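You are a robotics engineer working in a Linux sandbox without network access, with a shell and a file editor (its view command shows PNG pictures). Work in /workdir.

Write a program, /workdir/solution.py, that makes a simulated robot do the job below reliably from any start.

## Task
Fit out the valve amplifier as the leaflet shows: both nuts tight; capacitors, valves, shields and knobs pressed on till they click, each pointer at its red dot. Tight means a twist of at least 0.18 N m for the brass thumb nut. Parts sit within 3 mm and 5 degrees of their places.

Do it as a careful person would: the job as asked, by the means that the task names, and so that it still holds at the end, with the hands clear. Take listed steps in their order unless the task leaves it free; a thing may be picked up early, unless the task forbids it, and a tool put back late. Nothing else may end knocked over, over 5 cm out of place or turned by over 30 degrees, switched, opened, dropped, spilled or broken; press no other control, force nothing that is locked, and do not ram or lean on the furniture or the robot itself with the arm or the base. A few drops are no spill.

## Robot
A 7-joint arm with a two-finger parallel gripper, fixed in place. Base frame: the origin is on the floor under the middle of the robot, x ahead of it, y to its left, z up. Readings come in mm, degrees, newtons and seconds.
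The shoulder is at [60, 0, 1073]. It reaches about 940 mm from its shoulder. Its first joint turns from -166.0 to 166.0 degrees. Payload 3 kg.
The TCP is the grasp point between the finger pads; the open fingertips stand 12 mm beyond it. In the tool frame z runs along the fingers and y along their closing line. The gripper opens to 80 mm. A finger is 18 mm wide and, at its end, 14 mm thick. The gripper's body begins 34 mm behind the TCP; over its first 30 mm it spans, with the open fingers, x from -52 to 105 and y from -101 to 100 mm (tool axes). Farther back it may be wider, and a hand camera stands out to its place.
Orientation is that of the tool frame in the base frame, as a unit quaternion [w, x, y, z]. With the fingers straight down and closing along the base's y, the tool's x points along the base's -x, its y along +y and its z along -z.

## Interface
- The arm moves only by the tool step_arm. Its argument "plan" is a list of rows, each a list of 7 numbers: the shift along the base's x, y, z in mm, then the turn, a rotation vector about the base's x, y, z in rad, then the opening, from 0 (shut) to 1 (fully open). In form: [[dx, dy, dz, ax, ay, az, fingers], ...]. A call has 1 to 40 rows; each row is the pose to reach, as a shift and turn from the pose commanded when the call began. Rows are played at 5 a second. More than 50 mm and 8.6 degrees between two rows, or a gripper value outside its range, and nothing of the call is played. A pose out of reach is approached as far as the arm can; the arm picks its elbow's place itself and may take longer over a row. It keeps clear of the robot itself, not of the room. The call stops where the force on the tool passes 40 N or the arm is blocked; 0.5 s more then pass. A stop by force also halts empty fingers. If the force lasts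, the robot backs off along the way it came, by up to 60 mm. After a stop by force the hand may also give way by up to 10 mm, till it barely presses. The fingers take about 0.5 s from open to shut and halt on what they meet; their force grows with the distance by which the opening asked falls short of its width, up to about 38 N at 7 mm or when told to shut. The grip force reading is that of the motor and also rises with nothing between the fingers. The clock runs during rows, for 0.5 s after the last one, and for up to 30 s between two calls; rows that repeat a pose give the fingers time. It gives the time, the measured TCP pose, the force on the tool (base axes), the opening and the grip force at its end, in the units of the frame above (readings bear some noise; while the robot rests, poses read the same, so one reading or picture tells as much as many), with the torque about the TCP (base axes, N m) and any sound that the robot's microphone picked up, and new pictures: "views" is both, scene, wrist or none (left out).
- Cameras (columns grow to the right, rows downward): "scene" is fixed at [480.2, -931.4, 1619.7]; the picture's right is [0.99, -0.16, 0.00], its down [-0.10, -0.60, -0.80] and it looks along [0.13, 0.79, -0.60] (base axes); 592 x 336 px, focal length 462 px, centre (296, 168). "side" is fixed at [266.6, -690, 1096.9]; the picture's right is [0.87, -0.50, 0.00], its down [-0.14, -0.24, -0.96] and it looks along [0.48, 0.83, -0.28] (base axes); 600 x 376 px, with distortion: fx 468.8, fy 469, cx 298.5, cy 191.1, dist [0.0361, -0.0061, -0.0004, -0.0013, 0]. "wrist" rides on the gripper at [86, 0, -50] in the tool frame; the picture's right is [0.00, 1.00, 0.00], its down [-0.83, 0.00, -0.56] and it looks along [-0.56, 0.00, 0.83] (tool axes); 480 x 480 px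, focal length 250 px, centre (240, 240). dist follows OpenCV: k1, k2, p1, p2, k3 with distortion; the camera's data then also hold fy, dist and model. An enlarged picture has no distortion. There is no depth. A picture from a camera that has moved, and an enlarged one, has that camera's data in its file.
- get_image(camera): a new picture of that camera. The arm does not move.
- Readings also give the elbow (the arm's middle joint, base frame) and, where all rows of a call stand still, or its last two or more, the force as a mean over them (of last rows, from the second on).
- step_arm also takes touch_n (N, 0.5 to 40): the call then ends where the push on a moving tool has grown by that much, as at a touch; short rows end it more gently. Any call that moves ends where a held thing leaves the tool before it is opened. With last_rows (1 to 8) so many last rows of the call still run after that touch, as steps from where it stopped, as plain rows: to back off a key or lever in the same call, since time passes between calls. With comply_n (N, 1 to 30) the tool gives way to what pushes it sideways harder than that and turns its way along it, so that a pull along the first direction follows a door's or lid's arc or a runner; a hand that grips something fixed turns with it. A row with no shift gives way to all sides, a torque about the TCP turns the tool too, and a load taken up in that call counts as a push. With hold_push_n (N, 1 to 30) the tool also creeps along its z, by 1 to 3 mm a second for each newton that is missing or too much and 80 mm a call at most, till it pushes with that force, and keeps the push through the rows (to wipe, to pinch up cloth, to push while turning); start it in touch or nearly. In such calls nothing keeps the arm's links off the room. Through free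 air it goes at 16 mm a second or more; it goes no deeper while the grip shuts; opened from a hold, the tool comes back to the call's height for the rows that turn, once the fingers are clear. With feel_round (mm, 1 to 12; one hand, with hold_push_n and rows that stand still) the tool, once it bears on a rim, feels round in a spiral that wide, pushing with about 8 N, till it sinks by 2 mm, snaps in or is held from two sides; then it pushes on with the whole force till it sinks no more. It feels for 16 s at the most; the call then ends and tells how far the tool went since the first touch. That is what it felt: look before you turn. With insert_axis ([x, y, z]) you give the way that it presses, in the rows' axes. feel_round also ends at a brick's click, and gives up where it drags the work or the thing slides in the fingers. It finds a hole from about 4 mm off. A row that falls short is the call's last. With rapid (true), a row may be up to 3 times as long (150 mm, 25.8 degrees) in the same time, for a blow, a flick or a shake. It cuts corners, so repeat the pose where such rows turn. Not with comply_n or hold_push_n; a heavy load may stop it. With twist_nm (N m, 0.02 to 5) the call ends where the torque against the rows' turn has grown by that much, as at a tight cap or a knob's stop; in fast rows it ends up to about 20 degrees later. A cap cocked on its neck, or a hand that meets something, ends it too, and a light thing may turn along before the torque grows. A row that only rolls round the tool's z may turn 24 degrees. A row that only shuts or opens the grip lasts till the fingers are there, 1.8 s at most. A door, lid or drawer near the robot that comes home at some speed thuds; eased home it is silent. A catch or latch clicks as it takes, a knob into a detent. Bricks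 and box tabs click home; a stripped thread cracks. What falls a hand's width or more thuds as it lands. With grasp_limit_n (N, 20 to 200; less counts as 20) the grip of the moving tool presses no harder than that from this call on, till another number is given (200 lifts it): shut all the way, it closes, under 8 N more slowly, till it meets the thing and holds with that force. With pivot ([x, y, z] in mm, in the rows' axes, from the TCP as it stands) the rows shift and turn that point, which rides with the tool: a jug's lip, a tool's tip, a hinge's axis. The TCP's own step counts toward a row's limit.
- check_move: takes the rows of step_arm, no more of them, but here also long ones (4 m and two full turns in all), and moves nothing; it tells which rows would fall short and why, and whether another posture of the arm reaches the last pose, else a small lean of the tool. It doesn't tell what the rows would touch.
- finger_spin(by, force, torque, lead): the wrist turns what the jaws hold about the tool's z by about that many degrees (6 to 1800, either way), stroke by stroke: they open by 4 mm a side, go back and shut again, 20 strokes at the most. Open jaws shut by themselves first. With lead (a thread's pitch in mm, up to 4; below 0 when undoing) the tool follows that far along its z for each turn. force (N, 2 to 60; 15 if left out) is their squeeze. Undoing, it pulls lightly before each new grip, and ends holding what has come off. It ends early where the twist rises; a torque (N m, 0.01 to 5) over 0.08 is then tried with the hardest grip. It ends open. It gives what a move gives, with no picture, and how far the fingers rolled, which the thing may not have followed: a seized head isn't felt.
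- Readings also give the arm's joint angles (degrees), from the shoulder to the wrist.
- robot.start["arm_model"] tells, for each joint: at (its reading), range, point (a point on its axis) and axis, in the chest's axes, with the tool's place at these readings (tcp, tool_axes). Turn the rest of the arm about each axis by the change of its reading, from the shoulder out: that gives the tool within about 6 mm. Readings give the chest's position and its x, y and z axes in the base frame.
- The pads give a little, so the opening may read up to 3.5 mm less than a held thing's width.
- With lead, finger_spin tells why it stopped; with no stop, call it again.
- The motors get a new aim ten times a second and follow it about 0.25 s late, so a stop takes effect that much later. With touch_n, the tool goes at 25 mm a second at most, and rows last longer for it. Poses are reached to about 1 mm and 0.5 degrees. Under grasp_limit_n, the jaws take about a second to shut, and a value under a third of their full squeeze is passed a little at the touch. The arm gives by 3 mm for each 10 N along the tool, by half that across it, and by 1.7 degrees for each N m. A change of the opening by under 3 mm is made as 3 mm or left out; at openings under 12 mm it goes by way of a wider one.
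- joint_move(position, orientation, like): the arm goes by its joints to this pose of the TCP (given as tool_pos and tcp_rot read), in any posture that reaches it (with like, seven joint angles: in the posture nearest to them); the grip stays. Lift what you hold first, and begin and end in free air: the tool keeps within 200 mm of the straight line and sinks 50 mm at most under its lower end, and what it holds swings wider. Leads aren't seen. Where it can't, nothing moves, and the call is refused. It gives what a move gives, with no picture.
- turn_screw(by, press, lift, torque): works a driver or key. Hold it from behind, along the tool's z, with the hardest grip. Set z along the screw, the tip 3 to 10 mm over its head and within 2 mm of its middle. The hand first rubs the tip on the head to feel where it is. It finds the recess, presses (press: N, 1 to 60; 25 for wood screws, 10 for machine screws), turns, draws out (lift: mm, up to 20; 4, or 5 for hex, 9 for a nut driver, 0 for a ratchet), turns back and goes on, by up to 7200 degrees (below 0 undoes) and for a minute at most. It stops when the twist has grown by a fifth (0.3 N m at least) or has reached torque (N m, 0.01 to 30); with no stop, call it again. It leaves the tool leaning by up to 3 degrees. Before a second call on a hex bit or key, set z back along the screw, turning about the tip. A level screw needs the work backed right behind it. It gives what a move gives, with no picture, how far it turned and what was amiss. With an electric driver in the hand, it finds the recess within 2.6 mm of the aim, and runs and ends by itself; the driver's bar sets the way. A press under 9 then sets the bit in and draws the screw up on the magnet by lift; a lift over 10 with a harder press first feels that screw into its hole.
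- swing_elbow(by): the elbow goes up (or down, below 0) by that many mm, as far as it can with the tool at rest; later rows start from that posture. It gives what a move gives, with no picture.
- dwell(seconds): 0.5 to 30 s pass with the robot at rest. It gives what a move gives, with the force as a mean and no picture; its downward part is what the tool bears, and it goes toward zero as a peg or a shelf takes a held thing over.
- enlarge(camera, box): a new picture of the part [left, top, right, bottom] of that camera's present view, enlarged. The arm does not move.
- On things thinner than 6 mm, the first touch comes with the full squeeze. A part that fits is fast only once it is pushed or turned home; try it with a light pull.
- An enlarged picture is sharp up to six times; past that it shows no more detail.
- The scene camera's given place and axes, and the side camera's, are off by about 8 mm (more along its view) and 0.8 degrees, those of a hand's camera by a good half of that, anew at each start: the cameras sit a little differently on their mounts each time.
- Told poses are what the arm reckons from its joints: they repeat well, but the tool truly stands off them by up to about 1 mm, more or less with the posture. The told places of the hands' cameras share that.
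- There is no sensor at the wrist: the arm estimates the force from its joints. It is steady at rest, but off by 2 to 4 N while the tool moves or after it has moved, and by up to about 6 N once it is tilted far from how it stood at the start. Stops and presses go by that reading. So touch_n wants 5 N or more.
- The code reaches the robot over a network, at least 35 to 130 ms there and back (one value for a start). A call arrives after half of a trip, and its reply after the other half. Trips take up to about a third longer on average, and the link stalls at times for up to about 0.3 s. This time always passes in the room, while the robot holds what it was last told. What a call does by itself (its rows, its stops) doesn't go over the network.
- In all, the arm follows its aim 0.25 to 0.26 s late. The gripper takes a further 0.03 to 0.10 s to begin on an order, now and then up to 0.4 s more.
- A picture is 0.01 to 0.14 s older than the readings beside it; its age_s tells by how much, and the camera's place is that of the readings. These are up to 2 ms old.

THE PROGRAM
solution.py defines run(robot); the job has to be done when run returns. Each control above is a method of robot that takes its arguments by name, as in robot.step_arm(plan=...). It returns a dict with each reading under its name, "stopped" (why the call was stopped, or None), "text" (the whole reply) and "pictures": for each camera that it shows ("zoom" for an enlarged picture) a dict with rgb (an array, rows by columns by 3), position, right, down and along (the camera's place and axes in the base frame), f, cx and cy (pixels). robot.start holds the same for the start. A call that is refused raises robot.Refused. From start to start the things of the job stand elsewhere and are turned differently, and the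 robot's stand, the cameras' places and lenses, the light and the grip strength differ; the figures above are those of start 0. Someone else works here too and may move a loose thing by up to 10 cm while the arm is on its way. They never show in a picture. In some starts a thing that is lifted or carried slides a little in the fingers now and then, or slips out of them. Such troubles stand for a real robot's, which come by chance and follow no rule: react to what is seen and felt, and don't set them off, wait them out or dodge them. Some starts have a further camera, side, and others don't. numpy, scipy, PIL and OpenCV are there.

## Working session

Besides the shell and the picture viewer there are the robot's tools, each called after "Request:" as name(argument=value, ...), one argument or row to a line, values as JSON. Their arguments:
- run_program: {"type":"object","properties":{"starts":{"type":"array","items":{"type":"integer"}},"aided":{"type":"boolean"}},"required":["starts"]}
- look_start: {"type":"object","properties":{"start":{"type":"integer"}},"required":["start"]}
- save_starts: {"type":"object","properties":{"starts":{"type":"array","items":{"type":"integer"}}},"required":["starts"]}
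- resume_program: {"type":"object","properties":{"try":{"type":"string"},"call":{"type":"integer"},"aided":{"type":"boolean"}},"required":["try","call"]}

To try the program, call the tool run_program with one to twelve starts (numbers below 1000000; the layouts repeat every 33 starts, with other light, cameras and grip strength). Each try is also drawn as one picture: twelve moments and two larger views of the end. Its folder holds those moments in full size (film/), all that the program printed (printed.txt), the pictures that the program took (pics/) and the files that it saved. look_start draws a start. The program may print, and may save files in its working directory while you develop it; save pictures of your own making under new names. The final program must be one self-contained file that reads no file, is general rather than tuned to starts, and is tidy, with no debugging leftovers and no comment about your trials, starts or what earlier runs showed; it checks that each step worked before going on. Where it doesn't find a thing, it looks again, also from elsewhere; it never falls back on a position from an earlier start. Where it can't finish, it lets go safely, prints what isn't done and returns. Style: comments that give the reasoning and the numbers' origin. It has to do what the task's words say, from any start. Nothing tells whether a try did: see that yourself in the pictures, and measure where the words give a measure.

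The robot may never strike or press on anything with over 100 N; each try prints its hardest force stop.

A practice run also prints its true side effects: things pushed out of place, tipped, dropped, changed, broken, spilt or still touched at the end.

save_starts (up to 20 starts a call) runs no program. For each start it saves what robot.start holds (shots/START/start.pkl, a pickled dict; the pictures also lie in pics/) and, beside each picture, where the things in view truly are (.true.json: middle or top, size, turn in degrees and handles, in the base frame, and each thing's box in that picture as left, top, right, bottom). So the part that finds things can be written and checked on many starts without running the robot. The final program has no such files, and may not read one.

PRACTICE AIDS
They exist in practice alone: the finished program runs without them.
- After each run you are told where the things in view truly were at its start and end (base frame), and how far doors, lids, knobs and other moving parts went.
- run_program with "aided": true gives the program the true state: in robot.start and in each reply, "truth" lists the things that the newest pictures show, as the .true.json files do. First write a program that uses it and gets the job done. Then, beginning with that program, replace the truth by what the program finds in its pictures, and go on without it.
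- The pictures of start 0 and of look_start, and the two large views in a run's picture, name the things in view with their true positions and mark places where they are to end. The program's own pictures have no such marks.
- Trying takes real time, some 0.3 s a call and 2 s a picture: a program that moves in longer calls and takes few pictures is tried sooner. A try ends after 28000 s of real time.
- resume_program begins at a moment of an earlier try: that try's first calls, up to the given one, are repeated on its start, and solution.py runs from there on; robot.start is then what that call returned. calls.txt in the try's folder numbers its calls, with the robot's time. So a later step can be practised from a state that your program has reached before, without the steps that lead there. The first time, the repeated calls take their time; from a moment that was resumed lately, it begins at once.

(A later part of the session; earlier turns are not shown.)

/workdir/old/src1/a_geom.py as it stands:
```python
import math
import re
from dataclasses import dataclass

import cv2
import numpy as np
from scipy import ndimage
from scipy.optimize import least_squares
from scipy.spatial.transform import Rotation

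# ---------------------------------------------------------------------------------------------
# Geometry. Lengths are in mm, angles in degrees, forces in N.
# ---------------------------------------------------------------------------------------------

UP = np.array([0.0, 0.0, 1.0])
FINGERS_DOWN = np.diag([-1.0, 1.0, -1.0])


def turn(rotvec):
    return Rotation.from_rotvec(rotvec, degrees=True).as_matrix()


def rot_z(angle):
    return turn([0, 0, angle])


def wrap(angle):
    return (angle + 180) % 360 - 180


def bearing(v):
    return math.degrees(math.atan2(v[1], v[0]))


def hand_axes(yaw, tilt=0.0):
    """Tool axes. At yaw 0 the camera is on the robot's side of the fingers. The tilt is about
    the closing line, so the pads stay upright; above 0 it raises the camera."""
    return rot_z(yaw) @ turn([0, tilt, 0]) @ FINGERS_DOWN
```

```bash
cd /workdir; cat src/a_geom.py src/b_model.py
```

```text
"""Fits out the valve amplifier in the leaflet's order.

All seeing is done with the hand camera: its mount is calibrated on the chassis, and every part is
found by laying its drawn outline onto the edges in the pictures. Each part is then taken, carried
over its fitting, looked at in the fingers, put on, and looked at again in its seat. A part that has
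slipped, been moved or fallen over is sought anew and, if need be, stood up before it is fitted.

Lengths are in mm, angles in degrees, forces in N.
"""
import itertools
import math
import re
from dataclasses import dataclass, field, replace

import cv2
import numpy as np
from scipy import ndimage
from scipy.optimize import least_squares
from scipy.spatial import cKDTree
from scipy.spatial.transform import Rotation

# ---------------------------------------------------------------------------------------------
# Geometry
# ---------------------------------------------------------------------------------------------

UP = np.array([0.0, 0.0, 1.0])
FLAT = np.array([1.0, 1.0, 0.0])
FINGERS_DOWN = np.diag([-1.0, 1.0, -1.0])


def turn(rotvec):
    return Rotation.from_rotvec(rotvec, degrees=True).as_matrix()


def rot_z(angle):
    c, s = math.cos(math.radians(angle)), math.sin(math.radians(angle))
    return np.array([[c, -s, 0], [s, c, 0], [0, 0, 1]])


def wrap(angle):
    return (angle + 180) % 360 - 180


def bearing(v):
    return math.degrees(math.atan2(v[1], v[0]))


def apart(a, b):
    """The distance between places, seen from above."""
    return np.linalg.norm((a - b)[..., :2], axis=-1)


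def direction(heading, lean):
    """The direction that leans so far from the upright, toward that heading."""
    return rot_z(heading) @ turn([0, lean, 0]) @ UP


def axes_along(axis):
    """Axes whose z is this direction."""
    return rot_z(bearing(axis)) @ turn([0, math.degrees(math.atan2(math.hypot(*axis[:2]), axis[2])), 0])


def hand_axes(yaw, tilt=0.0):
    """Tool axes. At yaw 0 the camera is on the robot's side of the fingers. The tilt is about
    the closing line, so the pads stay upright; above 0 it raises the camera."""
    return rot_z(yaw) @ turn([0, tilt, 0]) @ FINGERS_DOWN


def grid(middle, half, step):
    """A level square of places round the middle, as rows by columns by 3."""
    span = np.arange(-(half // step), half // step + 1) * step
    x, y = np.meshgrid(span, span, indexing="ij")
    return middle + np.dstack([x, y, 0 * x])


def crosses_box(eye, rays, low, high):
    """Which of the rays pass through the box between the eye and their ends."""
    with np.errstate(divide="ignore", invalid="ignore"):
        a, b = (low - eye) / rays, (high - eye) / rays
    enter, leave = np.minimum(a, b).max(-1), np.maximum(a, b).min(-1)
    return (enter < leave) & (enter < 1)


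# ---------------------------------------------------------------------------------------------
# The things, as measured in enlarged pictures. A shape is a turned profile, see outline(); an
# edge sign of 1 says brighter outside, -1 brighter inside, 0 either.
# ---------------------------------------------------------------------------------------------

# The chassis' frame: origin in the middle of the deck, x from the knobs to the transformers.
DECK_HALF = (100, 160)
CHEEK = 12
DECK_HEIGHT = 52
BOLTS = [(60, -115), (60, 115)]
CLIPS = [(62, -30), (62, 30)]
BLACK_SOCKETS = [(-4, -75), (-4, 0)]
BROWN_SOCKET = [(-4, 75)]
SMALL_SOCKETS = [(-66, 19), (-66, 72), (-66, 125)]
SHAFTS = [(-66, -131), (-66, -83), (-66, -35)]
RED_DOTS = [(x + 18.4, y) for x, y in SHAFTS]
DECK_MARKS = [
    (BOLTS, [(29.6, 0.25, 1, None)]),
    (BLACK_SOCKETS + BROWN_SOCKET, [(16.5, 0, 1, 1), (16.5, 10, 1, None), (9.7, 10, 1, None)]),
    (SMALL_SOCKETS, [(11.1, 0, 0, 0), (11.1, 8, 0, None), (6.2, 8, 1, None)]),
    (RED_DOTS, [(2.1, 0.3, 1, None)]),
]
# What stands proud of the deck: places, radius, height.
FITTINGS = [(BOLTS, 3, 57), (CLIPS, 15, 12), (BLACK_SOCKETS + BROWN_SOCKET, 16.5, 10),
            (SMALL_SOCKETS, 11, 8), (SHAFTS, 3, 17)]

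# The two wooden trays; a tray's frame has its origin in the middle of its floor.
TRAY_HALF = (145, 115)
TRAY_FLOOR = 5
RIM_WIDTH = 5
RIM_HEIGHT = 7
# The rings in which the valves stand in their tray.
RINGS = [([(34, y) for y in (-72, 0, 72)], 14.3, 5), ([(-34, y) for y in (-72, 0, 72)], 10.9, 5)]

# A colour is measured against the deck's: least and most brightness, log red/green, log blue/green.
WOOD = (0.45, 1.0, 0.13, -0.23)
STEEL = (0.5, 1.5, -0.01, 0.08)
DOME = (0.45, 0.8, -0.01, 0.03)
ANODE = (0.3, 0.6, -0.03, 0.08)
HOLE = (0.0, 0.3, None, None)
BRASS = (0.28, 1.0, 0.24, -0.77)
RED = (0.25, 0.7, 0.9, 0.0)
ORANGE = (0.2, 0.45, 0.55, -0.6)
BLUE = (0.25, 0.65, -0.45, 0.58)
BLACK = (0.1, 0.38, 0.02, 0.06)
BROWN = (0.2, 0.5, 0.43, -0.39)
LAMINATE = (0.15, 0.75, 0.01, 0.07)


@dataclass(eq=False)
class Kind:
    """A sort of part. seat and entry are the heights of its foot over the deck when it is home and
    when it first meets its fitting, grip is the TCP's height over its foot when it is fitted, and
    waists are heights at which it can be gripped when it lies. A tint is a ring on the part
    (radius, height, on its flank?) with the colour there; there are those that show when the part
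    stands, when it lies and, unless it cannot or is alike both ways, when it stands on its head."""
    name: str
    places: list
    seat: float
    entry: float
    grip: float
    waists: tuple
    shape: list
    standing: list
    lying: list
    headlong: list = None
    inside: tuple = ()
    mouth: float = None

    def __post_init__(self):
        self.height = self.shape[-1][1]
        self.radius = max(row[0] for row in self.shape)
        self.clicks = self.places is not BOLTS
        self.mouth = self.mouth or self.entry
        self.squat = self.height < 2 * self.radius
        self.surface = shape_surface(self.shape)

    def drawing(self, eye, spacing=1.5):
        return joined(outline(shape, eye, spacing) for shape in (self.shape, *self.inside))

    def tints(self, axis):
        return self.lying if abs(axis[2]) < 0.7 else self.standing if axis[2] > 0 else self.headlong or self.standing


def shape_surface(shape):
    """Points all over a turned shape, some 3 mm apart."""
    profile = [(0, shape[0][1]), *[row[:2] for row in shape], (0, shape[-1][1])]
    rings = []
    for (r0, z0), (r1, z1) in zip(profile, profile[1:]):
        for t in np.arange(0, 1, 3 / max(3, math.hypot(r1 - r0, z1 - z0))):
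            r, z = r0 + t * (r1 - r0), z0 + t * (z1 - z0)
            a = np.linspace(0, 2 * np.pi, max(4, int(2 * r)), endpoint=False)
            rings.append(np.c_[r * np.cos(a), r * np.sin(a), z + 0 * a])
    return np.concatenate(rings)


TRANSFORMER = Kind(
    "transformer", BOLTS, 0, 57, 28, (18, 24),
    [(4.05, 0, 0, None), (28.9, 0, 1, 1), (29.15, 11.9, -1, 0), (29.2, 24.2, 1, 1), (29, 36.1, 0, None),
     (4.05, 36.1, 1, None)],
    [(29, 18, True, ORANGE), (12, 36, False, LAMINATE), (24, 36, False, LAMINATE)],
    [(29, 6, True, LAMINATE), (29, 18, True, ORANGE), (29, 30, True, LAMINATE)])
DISC = Kind(
    "clamp disc", BOLTS, 36, 57, 13.5, (4,),
    [(3.55, 0, 0, None), (19.9, 0, 0, 0), (19.95, 8, 0, None), (3.55, 8, 1, None)],
    [(9, 8, False, STEEL), (16, 8, False, STEEL), (0, 8, False, HOLE)],
    [(20, 4, True, STEEL)])
NUT = Kind(
    "thumb nut", BOLTS, 44, 57, 15, (13, 8),
    [(3.3, 0, 0, None), (7.5, 0, 0, 0), (7.5, 5.1, 0, None), (13.8, 5.1, 0, 0), (14, 14.3, None, None),
     (13.55, 15, 0, None), (3.3, 15, 1, None)],
    [(9, 15, False, BRASS), (0, 15, False, HOLE)],
    [(14, 10, True, BRASS)],
    [(11, 5, False, BRASS), (0, 0, False, HOLE)])
CAPACITOR = Kind(
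    "capacitor", CLIPS, 0.5, 12, 46, (40, 30, 20, 10),
    [(11.5, 0, None, None), (12.3, 0.9, 1, 1), (12.45, 39.55, -1, None), (12.45, 42.75, 1, 1),
     (12.45, 48.75, 0, None), (11.2, 50, None, None), (9.45, 50, -1, None)],
    [(12.4, 24, True, (0.2, 0.55, -0.12, 0.4)), (5, 50, False, STEEL)],
    [(12.4, z, True, BLUE) for z in (6, 20, 34)])
POWER_VALVE = Kind(
    "power valve", BLACK_SOCKETS, 1.5, 10, 62, (62, 50, 20),
    [(9.6, 0, None, 0), (9.6, 8.8, None, None), (15.1, 8.8, 1, 1), (15.2, 29.5, -1, None),
     (14.5, 30, None, 0), (14.5, 70.1, None, 0), (8.6, 78.6, None, 0), (1.8, 82.7, None, None)],
    [(15.4, 15, True, (0.1, 0.38, 0.12, -0.15)), (7, 79, False, DOME)],
    [(15.2, 13, True, BLACK), (15.2, 25, True, BLACK), (6, 44, True, ANODE), (6, 60, True, ANODE)])
RECTIFIER = Kind(
    "rectifier", BROWN_SOCKET, 1.5, 10, 61, (58, 20),
    [(9.6, 0, None, 0), (9.6, 8.5, None, None), (14.95, 8.5, 1, 1), (15.1, 28.6, -1, None),
     (13.9, 32.1, None, 0), (17.8, 53.4, None, 0), (13.5, 80.5, None, 0), (7.85, 89, None, 0),
     (2.1, 93.1, None, None)],
    [(15.4, 18, True, BROWN), (7, 89, False, DOME)],
    [(15, 13, True, BROWN), (15, 25, True, BROWN), (6, 46, True, ANODE), (6, 66, True, ANODE)])
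SMALL_VALVE = Kind(
    "small valve", SMALL_SOCKETS, 1.5, 8, 40, (38, 28, 18),
    [(6, 0, None, 0), (6, 8.06, None, None), (10.26, 8.06, 0, 0), (10.3, 44.3, None, 0), (6.1, 52.7, None, 0),
     (1.5, 57, None, None)],
    [(9.5, 3.5, True, (0.1, 0.55, None, None)), (5, 53, False, DOME)],
    [(5, z, True, ANODE) for z in (18, 28, 38)],
    inside=([(6.3, 16, None, 0), (6.3, 41, None, None)],))
SHIELD = Kind(
    "shield", SMALL_SOCKETS, 0, 58.5, 55, (52, 40, 25),
    [(11.6, 0, 0, None), (12.9, 0, 0, 0), (12.9, 10.5, 0, 0), (12.9, 62, 0, None), (6.9, 62, 1, None)],
    [(10, 62, False, STEEL), (3, 62, False, HOLE)],
    [(12.9, z, True, STEEL) for z in (6, 22, 40, 56)],
    mouth=8)
KNOB = Kind(
    "knob", SHAFTS, 3.5, 17, 20, (15, 8),
    [(3.2, 0, 0, None), (11.9, 0, 1, 1), (11.9, 13.1, 1, None), (11.9, 14.3, -1, 1), (11.95, 18.5, 0, None),
     (10.5, 20, 0, None)],
    [(7.5, 20, False, RED)],
    [(11.9, 4, True, RED), (11.9, 10, True, RED), (11.9, 17, True, RED)],
    [(7.5, 0, False, RED), (0, 0, False, (0.0, 0.3, None, None))])
# In the leaflet's order.
KINDS = [TRANSFORMER, DISC, NUT, CAPACITOR, POWER_VALVE, RECTIFIER, SMALL_VALVE, SHIELD, KNOB]


@dataclass(eq=False)
class Part:
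    kind: Kind
    foot: np.ndarray
    axis: np.ndarray = field(default_factory=UP.copy)

    def at(self, height):
        return self.foot + height * self.axis

    @classmethod
    def round(cls, kind, middle, axis):
        return cls(kind, middle - kind.height / 2 * axis, axis)

    @property
    def middle(self):
        return self.at(self.kind.height / 2)

    @property
    def lean(self):
        return math.degrees(math.acos(np.clip(self.axis[2], -1, 1)))

    @property
    def upright(self):
        return self.lean < 1

    def reversed(self):
        return Part(self.kind, self.at(self.kind.height), -self.axis)

    def surface(self):
        return self.kind.surface @ axes_along(self.axis).T + self.foot

    def corners(self, margin):
        """Those of a box round the part."""
        r = self.kind.radius + margin
        box = itertools.product((-r, r), (-r, r), (-margin / 2, self.kind.height + margin / 2))
        return np.array(list(box)) @ axes_along(self.axis).T + self.foot

    def contains(self, points, margin=0.0):
        along = (points - self.middle) @ self.axis
        across = np.linalg.norm(points - self.middle - along[..., None] * self.axis, axis=-1)
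        return (abs(along) < self.kind.height / 2 + margin) & (across < self.kind.radius + margin)

    def clashes(self, others):
        """Whether it is where another part is. Only a shield can be round a small valve."""
        return any(other.contains(self.middle) and (self.kind, other.kind) != (SHIELD, SMALL_VALVE) for other in others)

    def hides(self, eye, points):
        axes = axes_along(self.axis)
        rays, eye = (points - eye) @ axes, (eye - self.foot) @ axes
        with np.errstate(divide="ignore", invalid="ignore"):
            a, b = -eye[2] / rays[..., 2], (self.kind.height - eye[2]) / rays[..., 2]
            first, last = np.minimum(a, b), np.minimum(np.maximum(a, b), 1)
            nearest = np.clip(-(rays[..., :2] @ eye[:2]) / (rays[..., :2] ** 2).sum(-1), first, last)
        return (first < last) & (apart(rays * nearest[..., None], -eye) < self.kind.radius + 1)


class Slab:
    """The chassis or a tray: its pose (x, y and z of the middle of the face on which things stand,
    and its yaw), that face's half sizes, points all over its walls, and the posts that stand on it."""

    def __init__(self, pose, half, depth, walls, posts):
        self.pose, self.half, self.depth, self.posts = np.array(pose, float), np.array(half), depth, posts
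        self.points = np.concatenate(walls + [shape_surface([(radius, 0), (radius, height)]) + [*place, 0]
                                              for places, radius, height in posts for place in places])

    def at(self, place, z=0.0):
        return self.pose[:3] + rot_z(self.pose[3]) @ [*place, z]

    def local(self, points):
        return (points - self.pose[:3]) @ rot_z(self.pose[3])

    def covers(self, points, margin=0.0):
        return (abs(self.local(points)[..., :2]) < self.half + margin).all(-1)

    def surface(self):
        return self.points @ rot_z(self.pose[3]).T + self.pose[:3]

    def hides(self, eye, points):
        eye = self.local(eye)
        return crosses_box(eye, self.local(points) - eye, np.r_[-self.half, -self.depth], np.r_[self.half, -2])


def frame(half, z, spacing=3.0):
    """Points round a level rectangle, with their tangents."""
    corners = np.array([(half[0] * sx, half[1] * sy, z) for sx, sy in ((1, -1), (1, 1), (-1, 1), (-1, -1))])
    points, tangents = [], []
    for a, b in zip(corners, np.roll(corners, -1, 0)):
        length = np.linalg.norm(b - a)
        points.append(np.linspace(a, b, int(length / spacing), endpoint=False))
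        tangents.append(np.tile((b - a) / length, (len(points[-1]), 1)))
    return np.concatenate(points), np.concatenate(tangents)


def make_chassis(pose):
    """The cheeks at the deck's two ends stand 3 mm proud of it."""
    half = (DECK_HALF[0], DECK_HALF[1] + CHEEK)
    walls = [frame(half, z, 5)[0] for z in range(0, -DECK_HEIGHT, -6)]
    cheeks = [frame((half[0], CHEEK / 2), 3)[0] + [0, side * (half[1] - CHEEK / 2), 0] for side in (-1, 1)]
    return Slab(pose, half, DECK_HEIGHT, walls + cheeks, FITTINGS)


def make_tray(pose, rings=()):
    rim = [frame(np.subtract(TRAY_HALF, inward), z)[0] for inward in (0, RIM_WIDTH) for z in (2, RIM_HEIGHT)]
    return Slab(pose, TRAY_HALF, TRAY_FLOOR, rim, rings)
```

```bash
cd /workdir; cat src/c_see.py src/d_find.py
```

```text
# ---------------------------------------------------------------------------------------------
# Seeing: the drawn outlines of a thing are laid onto the edges in the hand camera's pictures.
# ---------------------------------------------------------------------------------------------

# The hand camera's mount as the data sheet gives it (columns: right, down, along).
MOUNT_AT = np.array([86.0, 0.0, -50.0])
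MOUNT_AXES = np.array([[0, 1, 0], [-0.8273, 0, -0.5617], [-0.5617, 0, 0.8273]]).T
# The middle of the picture's part that the fingers leave free, as a direction in tool axes.
GAZE = np.array([-0.319, 0.0, 0.948])


class View:
    """One picture of the hand camera, with the camera's true place."""

    def __init__(self, picture, mount_error, gap):
        self.rgb = np.asarray(picture["rgb"], np.float32)
        self.f = picture["f"]
        # The told centre counts from the first pixel's corner, arrays from its middle.
        self.centre = np.array([picture["cx"], picture["cy"]]) - 0.5
        told = np.array([picture["right"], picture["down"], picture["along"]], float).T
        self.told_axes = Rotation.from_matrix(told).as_matrix()
        self.told_eye = np.array(picture["position"], float)
        self.tool_axes = self.told_axes @ MOUNT_AXES.T
        self.tcp = self.told_eye - self.tool_axes @ MOUNT_AT
        self.gap = gap
        self.maps = {}
        self.correct(mount_error)

    def derived(self, key, make):
        """A picture made from this one, made only once."""
        if key not in self.maps:
            self.maps[key] = make()
        return self.maps[key]

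    def correct(self, error):
        """The mount's error is a shift and a turn in the camera's own axes."""
        self.eye = self.told_eye + self.told_axes @ error[:3]
        self.axes = self.told_axes @ turn(error[3:6])

    def project(self, points):
        d = (points - self.eye) @ self.axes
        return self.centre + self.f * d[..., :2] / np.maximum(d[..., 2:], 1.0)

    def ground(self, z):
        """Where the camera's gaze meets that height."""
        ray = self.tool_axes @ GAZE
        return self.eye + ray * (z - self.eye[2]) / ray[2]

    def sample(self, uv, image=None):
        flat = uv.reshape(-1, 2).astype(np.float32)
        # OpenCV takes maps of under 32767 a side, so the list is folded into rows.
        folded = np.resize(flat, (len(flat) // 1024 + 1, 1024, 2))
        out = cv2.remap(self.rgb if image is None else image, folded, None, cv2.INTER_LINEAR,
                        borderMode=cv2.BORDER_REPLICATE).reshape(folded.size // 2, -1)
        return out[:len(flat)].reshape(uv.shape[:-1] + out.shape[1:])

    def shows(self, points, others=()):
        """Which points are in the picture, hidden neither by the hand nor by the other things."""
        uv = self.project(points)
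        ok = ((uv > 3) & (uv < np.array(self.rgb.shape[1::-1]) - 4)).all(-1)
        rays = (points - self.eye) @ self.tool_axes
        eye = (self.eye - self.tcp) @ self.tool_axes
        # The hand's body ends 20 mm to the camera's side of the TCP and 30 mm behind it.
        ok &= eye[2] + rays[..., 2] * (eye[0] - 20) / np.maximum(-rays[..., 0], 1e-6) > -30
        for side in (-1, 1):
            inner = side * (self.gap / 2 - 1.5)
            for depth, z0, z1 in ((17, -8, 13.5), (27, -40, -2)):
                y0, y1 = sorted((inner, inner + side * depth))
                ok &= ~crosses_box(eye, rays, np.array([-10.5, y0, z0]), np.array([10.5, y1, z1]))
        for other in others:
            ok[ok] = ~other.hides(self.eye, points[ok])
        return ok

    def normals(self, points, tangents):
        uv = self.project(points)
        along = self.project(points + 0.1 * tangents) - uv
        along /= np.linalg.norm(along, axis=-1, keepdims=True) + 1e-9
        return uv, np.stack([-along[..., 1], along[..., 0]], -1)

    def edges(self, uv, normals, signs, window):
        """The clearest edge within so many pixels across each outline point: its offset, and
        its strength in grey levels a pixel. A sign says which side has to be the brighter."""
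        steps = np.arange(-window - 2, window + 2.01, 0.5)
        line = uv[:, None] + normals[:, None] * steps[:, None]
        beside = normals[:, None, ::-1] * [1, -1]
        strip = sum(self.sample(line + k * beside) for k in (-1, 0, 1)) / 3
        slope = 2 * ndimage.gaussian_filter1d(strip, 1.4, axis=1, order=1, mode="nearest")
        strength = np.linalg.norm(slope, axis=2) / math.sqrt(3)
        peak = (strength >= np.roll(strength, 1, 1)) & (strength > np.roll(strength, -1, 1))
        peak &= (slope.sum(2) * signs[:, None] >= 0) & (abs(steps) <= window)
        # Of edges that are both clear, the nearer one is the likelier.
        merit = peak * np.sqrt(strength) * np.exp(-(steps / window) ** 2)
        k = np.clip(merit.argmax(1), 1, len(steps) - 2)
        before, at, after = (strength[np.arange(len(k)), k + d] for d in (-1, 0, 1))
        offset = steps[k] + 0.25 * (after - before) / np.maximum(2 * at - before - after, 1e-6)
        return offset, at * peak.any(1)


def outline(shape, eye, spacing):
    """Points, tangents and edge signs of a turned shape as seen from the eye (shape's frame).
    The shape is its profile out over the foot, up, and in over the top: rows of radius, height,
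    sign of the rim there and sign of the flank after it (None: nothing to be seen there)."""
    rho, facing = math.hypot(eye[0], eye[1]) + 1e-6, math.atan2(eye[1], eye[0])
    profile = [(0, shape[0][1]), *[row[:2] for row in shape], (0, shape[-1][1])]
    limits = []
    for (r0, z0), (r1, z1) in zip(profile, profile[1:]):
        # A flank faces the eye where the cosine of the angle round from it exceeds this.
        if z1 == z0:
            limits.append(-2.0 if (r0 - r1) * (eye[2] - z0) > 0 else 2.0)
        else:
            limits.append((r0 + (r1 - r0) * (eye[2] - z0) / (z1 - z0)) / rho)
    points, tangents, signs = [np.zeros((0, 3))], [np.zeros((0, 3))], [np.zeros(0)]
    for i, (r, z, rim, flank) in enumerate(shape):
        if rim is not None or z > 0.8 * shape[-1][1]:
            a = np.linspace(-np.pi, np.pi, max(8, int(2 * np.pi * r / spacing)), endpoint=False)
            # A rounded shoulder has no rim, but shows where it turns away from the eye.
            least, most = sorted(limits[i:i + 2])
            a = a[(np.cos(a) > least) & (np.cos(a) < (most if rim is None else 2))] + facing
            points.append(np.c_[r * np.cos(a), r * np.sin(a), z + 0 * a])
            tangents.append(np.c_[-np.sin(a), np.cos(a), 0 * a])
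            # The signs of the end faces' rims hold for a look from above only.
            signs.append((rim or 0) * (eye[2] > shape[-1][1] or 2 < z < shape[-1][1] - 2) + 0 * a)
        if flank is not None and abs(limits[i + 1]) < 0.95:
            r1, z1 = shape[i + 1][:2]
            n = max(1, int((z1 - z) / spacing))
            for side in (-1, 1):
                a = facing + side * math.acos(limits[i + 1])
                foot = np.array([r * math.cos(a), r * math.sin(a), z])
                rise = np.array([r1 * math.cos(a), r1 * math.sin(a), z1]) - foot
                points.append(foot + np.outer((np.arange(n) + 0.5) / n, rise))
                tangents.append(np.tile(side * rise / np.linalg.norm(rise), (n, 1)))
                signs.append(np.full(n, float(flank)))
    points, tangents, signs = np.concatenate(points), np.concatenate(tangents), np.concatenate(signs)
    # A wider piece of the shape may hide a narrower one.
    to_eye = (eye - points) / np.linalg.norm(eye - points, axis=1, keepdims=True)
    way = points[:, None] + to_eye[:, None] * np.array([2, 4, 7, 11, 16])[:, None]
    radii, heights = np.transpose(profile)
    seen = (np.hypot(way[..., 0], way[..., 1]) > np.interp(way[..., 2], heights, radii) - 0.7).all(1)
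    return points[seen], tangents[seen], signs[seen]


def joined(outlines):
    return tuple(np.concatenate(column) for column in zip(*outlines))


def edge_match(views, drawing, axes, origins, blur, others=()):
    """How well the drawing lies on edges, give or take the blur, with its origin at each of these
    places; they have to lie close together. It gives align() a start where a guess is too rough."""
    middle = origins.mean(0)
    total, count = np.zeros(len(origins)), 1e-6
    for view in views:
        points, tangents, signs = drawing((view.eye - middle) @ axes)
        points, tangents = points @ axes.T, tangents @ axes.T
        keep = view.shows(points + middle, others)
        if keep.any():
            _, normals = view.normals(points[keep] + middle, tangents[keep])
            width = round(max(0.7, blur * view.f / np.linalg.norm(view.eye - middle)), 1)
            soft = view.derived(width, lambda: cv2.GaussianBlur(view.rgb, (0, 0), width))
            uv = view.project(origins[:, None] + points[keep])
            slope = view.sample(uv + width * normals, soft) - view.sample(uv - width * normals, soft)
            # An edge differs from a slow change of shade in being steeper than what lies beside it.
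            wide = view.sample(uv + 3 * width * normals, soft) - view.sample(uv - 3 * width * normals, soft)
            step = np.maximum(np.linalg.norm(slope, axis=2) - np.linalg.norm(wide - slope, axis=2) / 2, 0)
            total += (step / (step + 8) * (slope.sum(2) * signs[keep] >= 0)).sum(1)
            count += keep.sum()
    return total / count


def align(views, drawing, pose, x, windows, others=(), spread=None, error_of=None):
    """Adjust x till the drawing lies on the pictures' edges. drawing(eye) gives an outline,
    pose(x) its axes and origin, and error_of(x), if given, the camera's mount error. The edges
    are sought within ever smaller windows (mm). spread says how far each x may be expected to
    move. Returns x and the share of the visible outline that met an edge."""
    x = first = np.array(x, float)
    spread = np.full(len(x), 100.0) if spread is None else np.array(spread, float)

    def misfit(x):
        axes, origin = pose(x)
        parts = []
        for view, points, found, normals in matches:
            if error_of:
                view.correct(error_of(x))
            parts.append(((view.project(points @ axes.T + origin) - found) * normals).sum(1))
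        return np.concatenate(parts)

    for window in windows:
        axes, origin = pose(x)
        matches, weights, sizes, expected = [], [], [], 0
        for view in views:
            points, tangents, signs = drawing((view.eye - origin) @ axes)
            keep = view.shows(points @ axes.T + origin, others)
            if not keep.any():
                continue
            points = points[keep]
            uv, normals = view.normals(points @ axes.T + origin, tangents[keep] @ axes.T)
            pixel = np.median((points @ axes.T + origin - view.eye) @ view.axes[:, 2]) / view.f
            offset, strength = view.edges(uv, normals, signs[keep], max(1.5, round(2 * window / pixel) / 2))
            # Grain alone makes slopes of 1 to 2 grey levels a pixel.
            ok = strength > 2.0
            matches.append((view, points[ok], (uv + offset[:, None] * normals)[ok], normals[ok]))
            weights.append(np.minimum(strength[ok] / 10, 1))
            sizes.append(np.full(ok.sum(), pixel))
            expected += len(points)
        if sum(map(len, weights)) < 12:
            return x, 0.0
        weights, sizes = np.concatenate(weights), np.concatenate(sizes)
        scale = np.maximum(0.4, window / sizes / 4)
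        for _ in range(3):
            # Gauss-Newton, with stray edges weighed down (Cauchy).
            r = misfit(x)
            slopes = np.array([(misfit(x + d) - r) / 0.01 for d in 0.01 * np.eye(len(x))])
            w = weights / (1 + (r / scale) ** 2)
            x = x - np.linalg.solve((slopes * w) @ slopes.T + np.diag(spread ** -2),
                                    (slopes * w) @ r + (x - first) / spread ** 2)
        r = misfit(x)
    return x, float((abs(r) < np.maximum(1.0, 0.4 / sizes)).sum() / expected)


def level_pose(x):
    """Axes and origin of a thing that stands level: x, y, z and yaw."""
    return rot_z(x[3]), np.asarray(x[:3], float)


# ---------------------------------------------------------------------------------------------
# Finding the chassis and the trays
# ---------------------------------------------------------------------------------------------

def deck_drawing(eye):
    pieces = []
    for places, shape in DECK_MARKS:
        for x, y in places:
            points, tangents, signs = outline(shape, eye - [x, y, 0], 2.0)
            pieces.append((points + [x, y, 0], tangents, signs))
    return joined(pieces)


def tray_drawing(eye):
    """The rim's two upper edges, and the feet of those of its walls that face the eye."""
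    pieces = []
    for inward, z, facing in ((0, RIM_HEIGHT, 0), (RIM_WIDTH, RIM_HEIGHT, 0), (0, -TRAY_FLOOR, 1), (RIM_WIDTH, 0, -1)):
        points, tangents = frame(np.subtract(TRAY_HALF, inward), z, 5)
        seen = facing * np.cross(eye - points, tangents)[:, 2] >= 0
        pieces.append((points[seen], tangents[seen], np.zeros(seen.sum())))
    return joined(pieces)


def fine_detail(image):
    """Takes out grain and the slow changes of the light."""
    return cv2.GaussianBlur(image, (0, 0), 1.0) - cv2.GaussianBlur(image, (0, 0), 8.0)


def deck_sketch(x, y):
    """The deck is light, with dark pads, sockets and cheeks."""
    sketch = np.full(x.shape, 0.55)
    sketch[(abs(x) < DECK_HALF[0]) & (abs(y) < DECK_HALF[1] + CHEEK)] = 0.2
    sketch[(abs(x) < DECK_HALF[0]) & (abs(y) < DECK_HALF[1])] = 1.0
    for places, radius in ((BOLTS, 29), (BLACK_SOCKETS + BROWN_SOCKET, 17), (SMALL_SOCKETS, 6)):
        for px, py in places:
            sketch[np.hypot(x - px, y - py) < radius] = 0.1
    return sketch


def tray_sketch(x, y):
    return (abs(x) < TRAY_HALF[0]) & (abs(y) < TRAY_HALF[1])


def match_sketch(sketch, places, flat):
    """Poses at which the sketch best fits a picture that was laid flat over a grid of places
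    3 mm apart: (match, pose) for each yaw."""
    found, square = [], grid(np.zeros(3), 186, 3)
    for yaw in range(-40, 41, 4):
        x, y, _ = np.moveaxis(square @ rot_z(yaw), 2, 0)
        matches = cv2.matchTemplate(fine_detail(flat), fine_detail(sketch(x, y).astype(np.float32)),
                                    cv2.TM_CCOEFF_NORMED)
        _, match, _, (j, i) = cv2.minMaxLoc(matches)
        found.append((match, [*places[i + len(square) // 2, j + len(square) // 2], yaw]))
    return found


def find_deck(view, heights, others=()):
    """The chassis' pose from one picture, and the share of its marks that are seen there."""
    found = []
    for z in heights:
        places = grid(np.r_[view.ground(np.mean(heights))[:2], z], 480, 3)
        found += match_sketch(deck_sketch, places, view.sample(view.project(places)).mean(2))
    fits = [align([view], deck_drawing, level_pose, pose, (7, 4, 2, 1), others)
            for _, pose in sorted(found, reverse=True)[:3]]
    return max(fits, key=lambda fit: fit[1])


def find_tray(views, white, middle, others):
    """The pose of a tray within 200 mm of the middle, and the share of its rim that is seen there."""
    places = grid(middle, 390, 3)
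    wood = sum(view.sample(view.project(places), tint_map(view, white, WOOD))[..., 0] * view.shows(places)
               for view in views)
    _, pose = max(match_sketch(tray_sketch, places, wood))
    pose, _ = align(views, tray_drawing, level_pose, pose, (8, 4, 2), others, [9, 9, 0.1, 3])
    # The rim's edges lie close together and may be taken for one another.
    fits = [align(views, tray_drawing, level_pose, [*origin, pose[3]], (2, 1, 1), others, [3, 3, 0.1, 1])
            for origin in grid(pose[:3], 4, 4).reshape(-1, 3)]
    return max(fits, key=lambda fit: fit[1])


def solve_mount(views, poses):
    """The camera's mount error and the chassis' pose that agree with all views, from the poses
    that the single views gave. Also returns the share of the marks that then meet an edge."""
    marks = np.array([(x, y, 0) for x, y in BOLTS + SHAFTS + SMALL_SOCKETS])
    seen = [view.project(marks @ rot_z(pose[3]).T + pose[:3]) for view, pose in zip(views, poses)]
    # The data sheet's figures for the mount: some mm, most along the view, and half a degree.
    spread = np.array([50, 50, 50, 10, 4, 4, 6, 0.6, 0.6, 0.6])
    first = np.r_[np.median(poses, axis=0), np.zeros(6)]

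    def misfit(x):
        for view in views:
            view.correct(x[4:])
        points = marks @ rot_z(x[3]).T + x[:3]
        return np.r_[np.ravel([v.project(points) - uv for v, uv in zip(views, seen)]), (x - first) / spread]

    x = least_squares(misfit, first).x
    x, share = align(views, deck_drawing, level_pose, x, (4, 2, 1, 1), spread=spread,
                     error_of=lambda x: x[4:])
    return x[4:], x[:4], share


def deck_colour(views, chassis):
    """The colour of the bare deck: the white that all other colours are measured against."""
    bare = np.array([chassis.at((x, y)) for x in (-35, 25) for y in range(-140, 141, 10)])
    return np.median(np.concatenate([v.sample(v.project(bare[v.shows(bare)])) for v in views]), axis=0)


# ---------------------------------------------------------------------------------------------
# Finding parts: colour gives the candidates, the outline their pose, and both together a score.
# ---------------------------------------------------------------------------------------------

def best_first(scored):
    return sorted(scored, key=lambda one: -one[0])


def tint_map(view, white, colour):
    """How well each pixel fits a colour, from 0 to 1."""
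    def make():
        rgb = view.rgb / white + 0.03
        least, most, red, blue = colour
        light = rgb.mean(2)
        miss = ((light - np.clip(light, least, most)) / 0.12) ** 2
        if red is not None:
            # Strong colours change more with the light than greys do.
            tolerance = 0.09 + 0.25 * math.hypot(red, blue)
            miss += ((np.log(rgb[..., 0] / rgb[..., 1]) - red) ** 2
                     + (np.log(rgb[..., 2] / rgb[..., 1]) - blue) ** 2) / tolerance ** 2
        return np.exp(-miss / 2).astype(np.float32)

    return view.derived(colour, make)


def tint_match(views, white, kind, feet, axis, others):
    """How well the colours fit a part with that axis and its foot at each of these places."""
    total, count = np.zeros(len(feet)), np.zeros(len(feet))
    axes, tints = axes_along(axis), kind.tints(axis)
    uppermost = feet + kind.height * axis * (0.5 if tints is kind.lying else axis[2] > 0)
    for view in views:
        seen = view.shows(uppermost, others) & view.shows(feet + kind.height / 4 * axis)
        to_eye = (view.eye - feet[seen]) @ axes
        facing = np.arctan2(to_eye[:, 1], to_eye[:, 0])[:, None]
        match = np.ones(seen.sum())
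        for r, z, on_flank, colour in tints:
            a = facing + (np.array([-0.7, 0, 0.7]) if on_flank else np.arange(6 if r else 1) * np.pi / 3)
            points = feet[seen, None] + np.dstack([r * np.cos(a), r * np.sin(a), z + 0 * a]) @ axes.T
            fit = view.sample(view.project(points), tint_map(view, white, colour)).mean((1, 2))
            if on_flank:
                # From under 15 degrees off its axis a flank hardly shows.
                fit[np.hypot(to_eye[:, 0], to_eye[:, 1]) < 0.27 * abs(to_eye[:, 2])] = 0.6
            match *= fit
        total[seen] += match ** (1 / len(tints))
        count[seen] += 1
    # What only one of several pictures shows is less sure.
    return total / np.maximum(count, min(len(views), 1.3))


def fit_part(views, white, part, others, windows, spread):
    """Aligns a part whose pose is known give or take the spread (across, in height, in lean).
    Returns it, the share of its outline that is seen, and the fit of its colours."""
    kind, axes = part.kind, axes_along(part.axis)

    def pose(x):
        turned = axes @ turn([*x[3:], 0])
        return turned, part.middle + x[:3] - kind.height / 2 * turned[:, 2]

    x, share = align(views, kind.drawing, pose, np.zeros(5), windows, others, np.repeat(spread, (2, 1, 2)))
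    turned, foot = pose(x)
    tint = tint_match(views, white, kind, foot[None], turned[:, 2], others)[0]
    return Part(kind, foot, turned[:, 2]), share, tint


def nudge(views, part, half, others):
    """The part moved, on its level and within half, to where its outline lies on the most edges."""
    feet = grid(part.foot, half, half / 7).reshape(-1, 3)
    match = edge_match(views, part.kind.drawing, axes_along(part.axis), feet, half / 14, others)
    return Part(part.kind, feet[(match - 1e-6 * apart(feet, part.foot)).argmax()], part.axis)


def fit_standing(view, white, part, others):
    """Like fit_part(), for a close view of a part that stands within some mm of the guess. A rim
    or a shadow beside it may catch the outline, so the best of several beginnings counts."""
    guesses = [Part(part.kind, foot) for foot in grid(part.foot, 2.5, 2.5).reshape(-1, 3)]
    fits = [fit_part([view], white, guess, others, (2, 1, 0.6), (3, 0.05, 0.01))
            for guess in guesses + [nudge([view], part, 8, others)]]
    return max(fits, key=lambda fit: fit[1] * min(fit[2] + 0.5, 0.9))


def standing_candidates(views, white, kind, axis, ground, weight, others):
    """Where parts of this kind may stand, on their feet or heads, on a grid of places 2.5 mm apart."""
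    feet = ground.reshape(-1, 3) + kind.height * (axis[2] < 0) * UP
    match = tint_match(views, white, kind, feet, axis, others).reshape(weight.shape) * weight
    match = ndimage.gaussian_filter(match, 0.8)
    peaks = np.flatnonzero((match == ndimage.maximum_filter(match, 7)) & (match > 0.3))
    # A part gives a lone peak, whereas a rim or a cable gives a ridge.
    around = ndimage.maximum_filter(match, footprint=abs(np.hypot(*np.mgrid[-6:7, -6:7]) - 5.5) < 0.6)
    peaks = peaks[np.argsort((0.7 * around - match).ravel()[peaks])][:16]
    return [nudge(views, Part(kind, feet[k], axis), 10, others) for k in peaks]


def lying_candidates(views, white, kind, ground, weight, others):
    """Where parts of this kind may lie, on the same grid and at every tenth degree of heading."""
    middles = ground[weight > 0] + kind.radius * UP
    # An outline changes little within a patch 100 mm wide.
    patches = np.unique(middles // [100, 100, 20], axis=0, return_inverse=True)[1].ravel()
    found = []
    for heading in range(0, 360, 10):
        axis = direction(heading, 90)
        feet = middles - kind.height / 2 * axis
        match = tint_match(views, white, kind, feet, axis, [])
        for patch in np.unique(patches[match > 0.25]):
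            ks = np.flatnonzero((patches == patch) & (match > 0.25))
            edges = edge_match(views, lambda eye: kind.drawing(eye, 6), axes_along(axis), feet[ks], 1.5, others)
            merit = edges * np.sqrt(match[ks])
            found += [(merit[k], Part(kind, feet[ks[k]], axis)) for k in np.argsort(-merit)[:3]]
    best = []
    for _, part in best_first(found):
        if len(best) < 12 and all(apart(part.middle, p.middle) > 10 or part.axis @ p.axis < 0.9 for p in best):
            best.append(part)
    return best


def poses_near(views, white, part, others, shift, swing, steps):
    """The part at leans of up to so many steps of swing from its own, each at its best place within
    twice as many steps of shift, as (merit, part), the best first."""
    kind, found = part.kind, []
    middles = np.concatenate([grid(part.middle + k * shift * UP, 2 * steps * shift, shift).reshape(-1, 3)
                              for k in range(-2, 3)])
    for a, b in itertools.product(range(-steps, steps + 1), repeat=2):
        axis = axes_along(part.axis) @ turn([a * swing, b * swing, 0]) @ UP
        feet = middles - kind.height / 2 * axis
        merit = np.sqrt(tint_match(views, white, kind, feet, axis, [])) * edge_match(
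            views, lambda eye: kind.drawing(eye, 2 + shift), axes_along(axis), feet, shift / 2, others)
        found.append((merit.max(), Part(kind, feet[merit.argmax()], axis)))
    return best_first(found)


def refine(views, white, part, others):
    """The score and pose of a part from close views, where a guess at it may be 12 mm and 30 degrees
    off and the wrong way round. Edges of glass and bright steel are faint and easily mistaken,
    so the alignment is begun from the best few of many poses."""
    fits = []
    for way in (part, part.reversed()):
        guesses = poses_near(views, white, way, others, 2.2, 10, 3)
        for kept, shift, swing in ((12, 1.4, 4), (6, 1.0, 3), (4, 0.6, 2), (3, 0.4, 1)):
            guesses = best_first(poses_near(views, white, guess, others, shift, swing, 1)[0]
                                 for _, guess in guesses[:kept])
        for _, guess in guesses:
            fitted, share, tint = fit_part(views, white, guess, others, (1, 0.6, 0.5), (2, 2, 4))
            fits.append((share * tint, fitted))
    return best_first(fits)[0]


def find_pointer(view, foot):
    """The bearing of the white bar on a knob's top. The bar is raised, so it is seen shifted from
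    the knob's middle; its direction is taken from its own middle line."""
    radii = np.linspace(4.8, 9.4, 16)

    def light(angle, across):
        points = np.dstack(np.broadcast_arrays(radii[:, None], across, KNOB.height + 0.5))
        # The knob is red, so the bar stands out best in green and blue.
        return view.sample(view.project(foot + points @ rot_z(angle).T))[..., 1:].mean(2)

    angle = max(range(0, 360, 3), key=lambda angle: light(angle, np.linspace(-1, 1, 5)).mean())
    across = np.linspace(-2.8, 2.8, 57)
    for _ in range(3):
        strip = light(angle, across)
        dark, bright = np.percentile(strip, (15, 90))
        weight = np.clip((strip - dark) / (bright - dark + 1e-6), 0.35, 0.65) - 0.3499
        angle += math.degrees(math.atan(np.polyfit(radii, weight @ across / weight.sum(1), 1)[0]))
    return wrap(angle)
```

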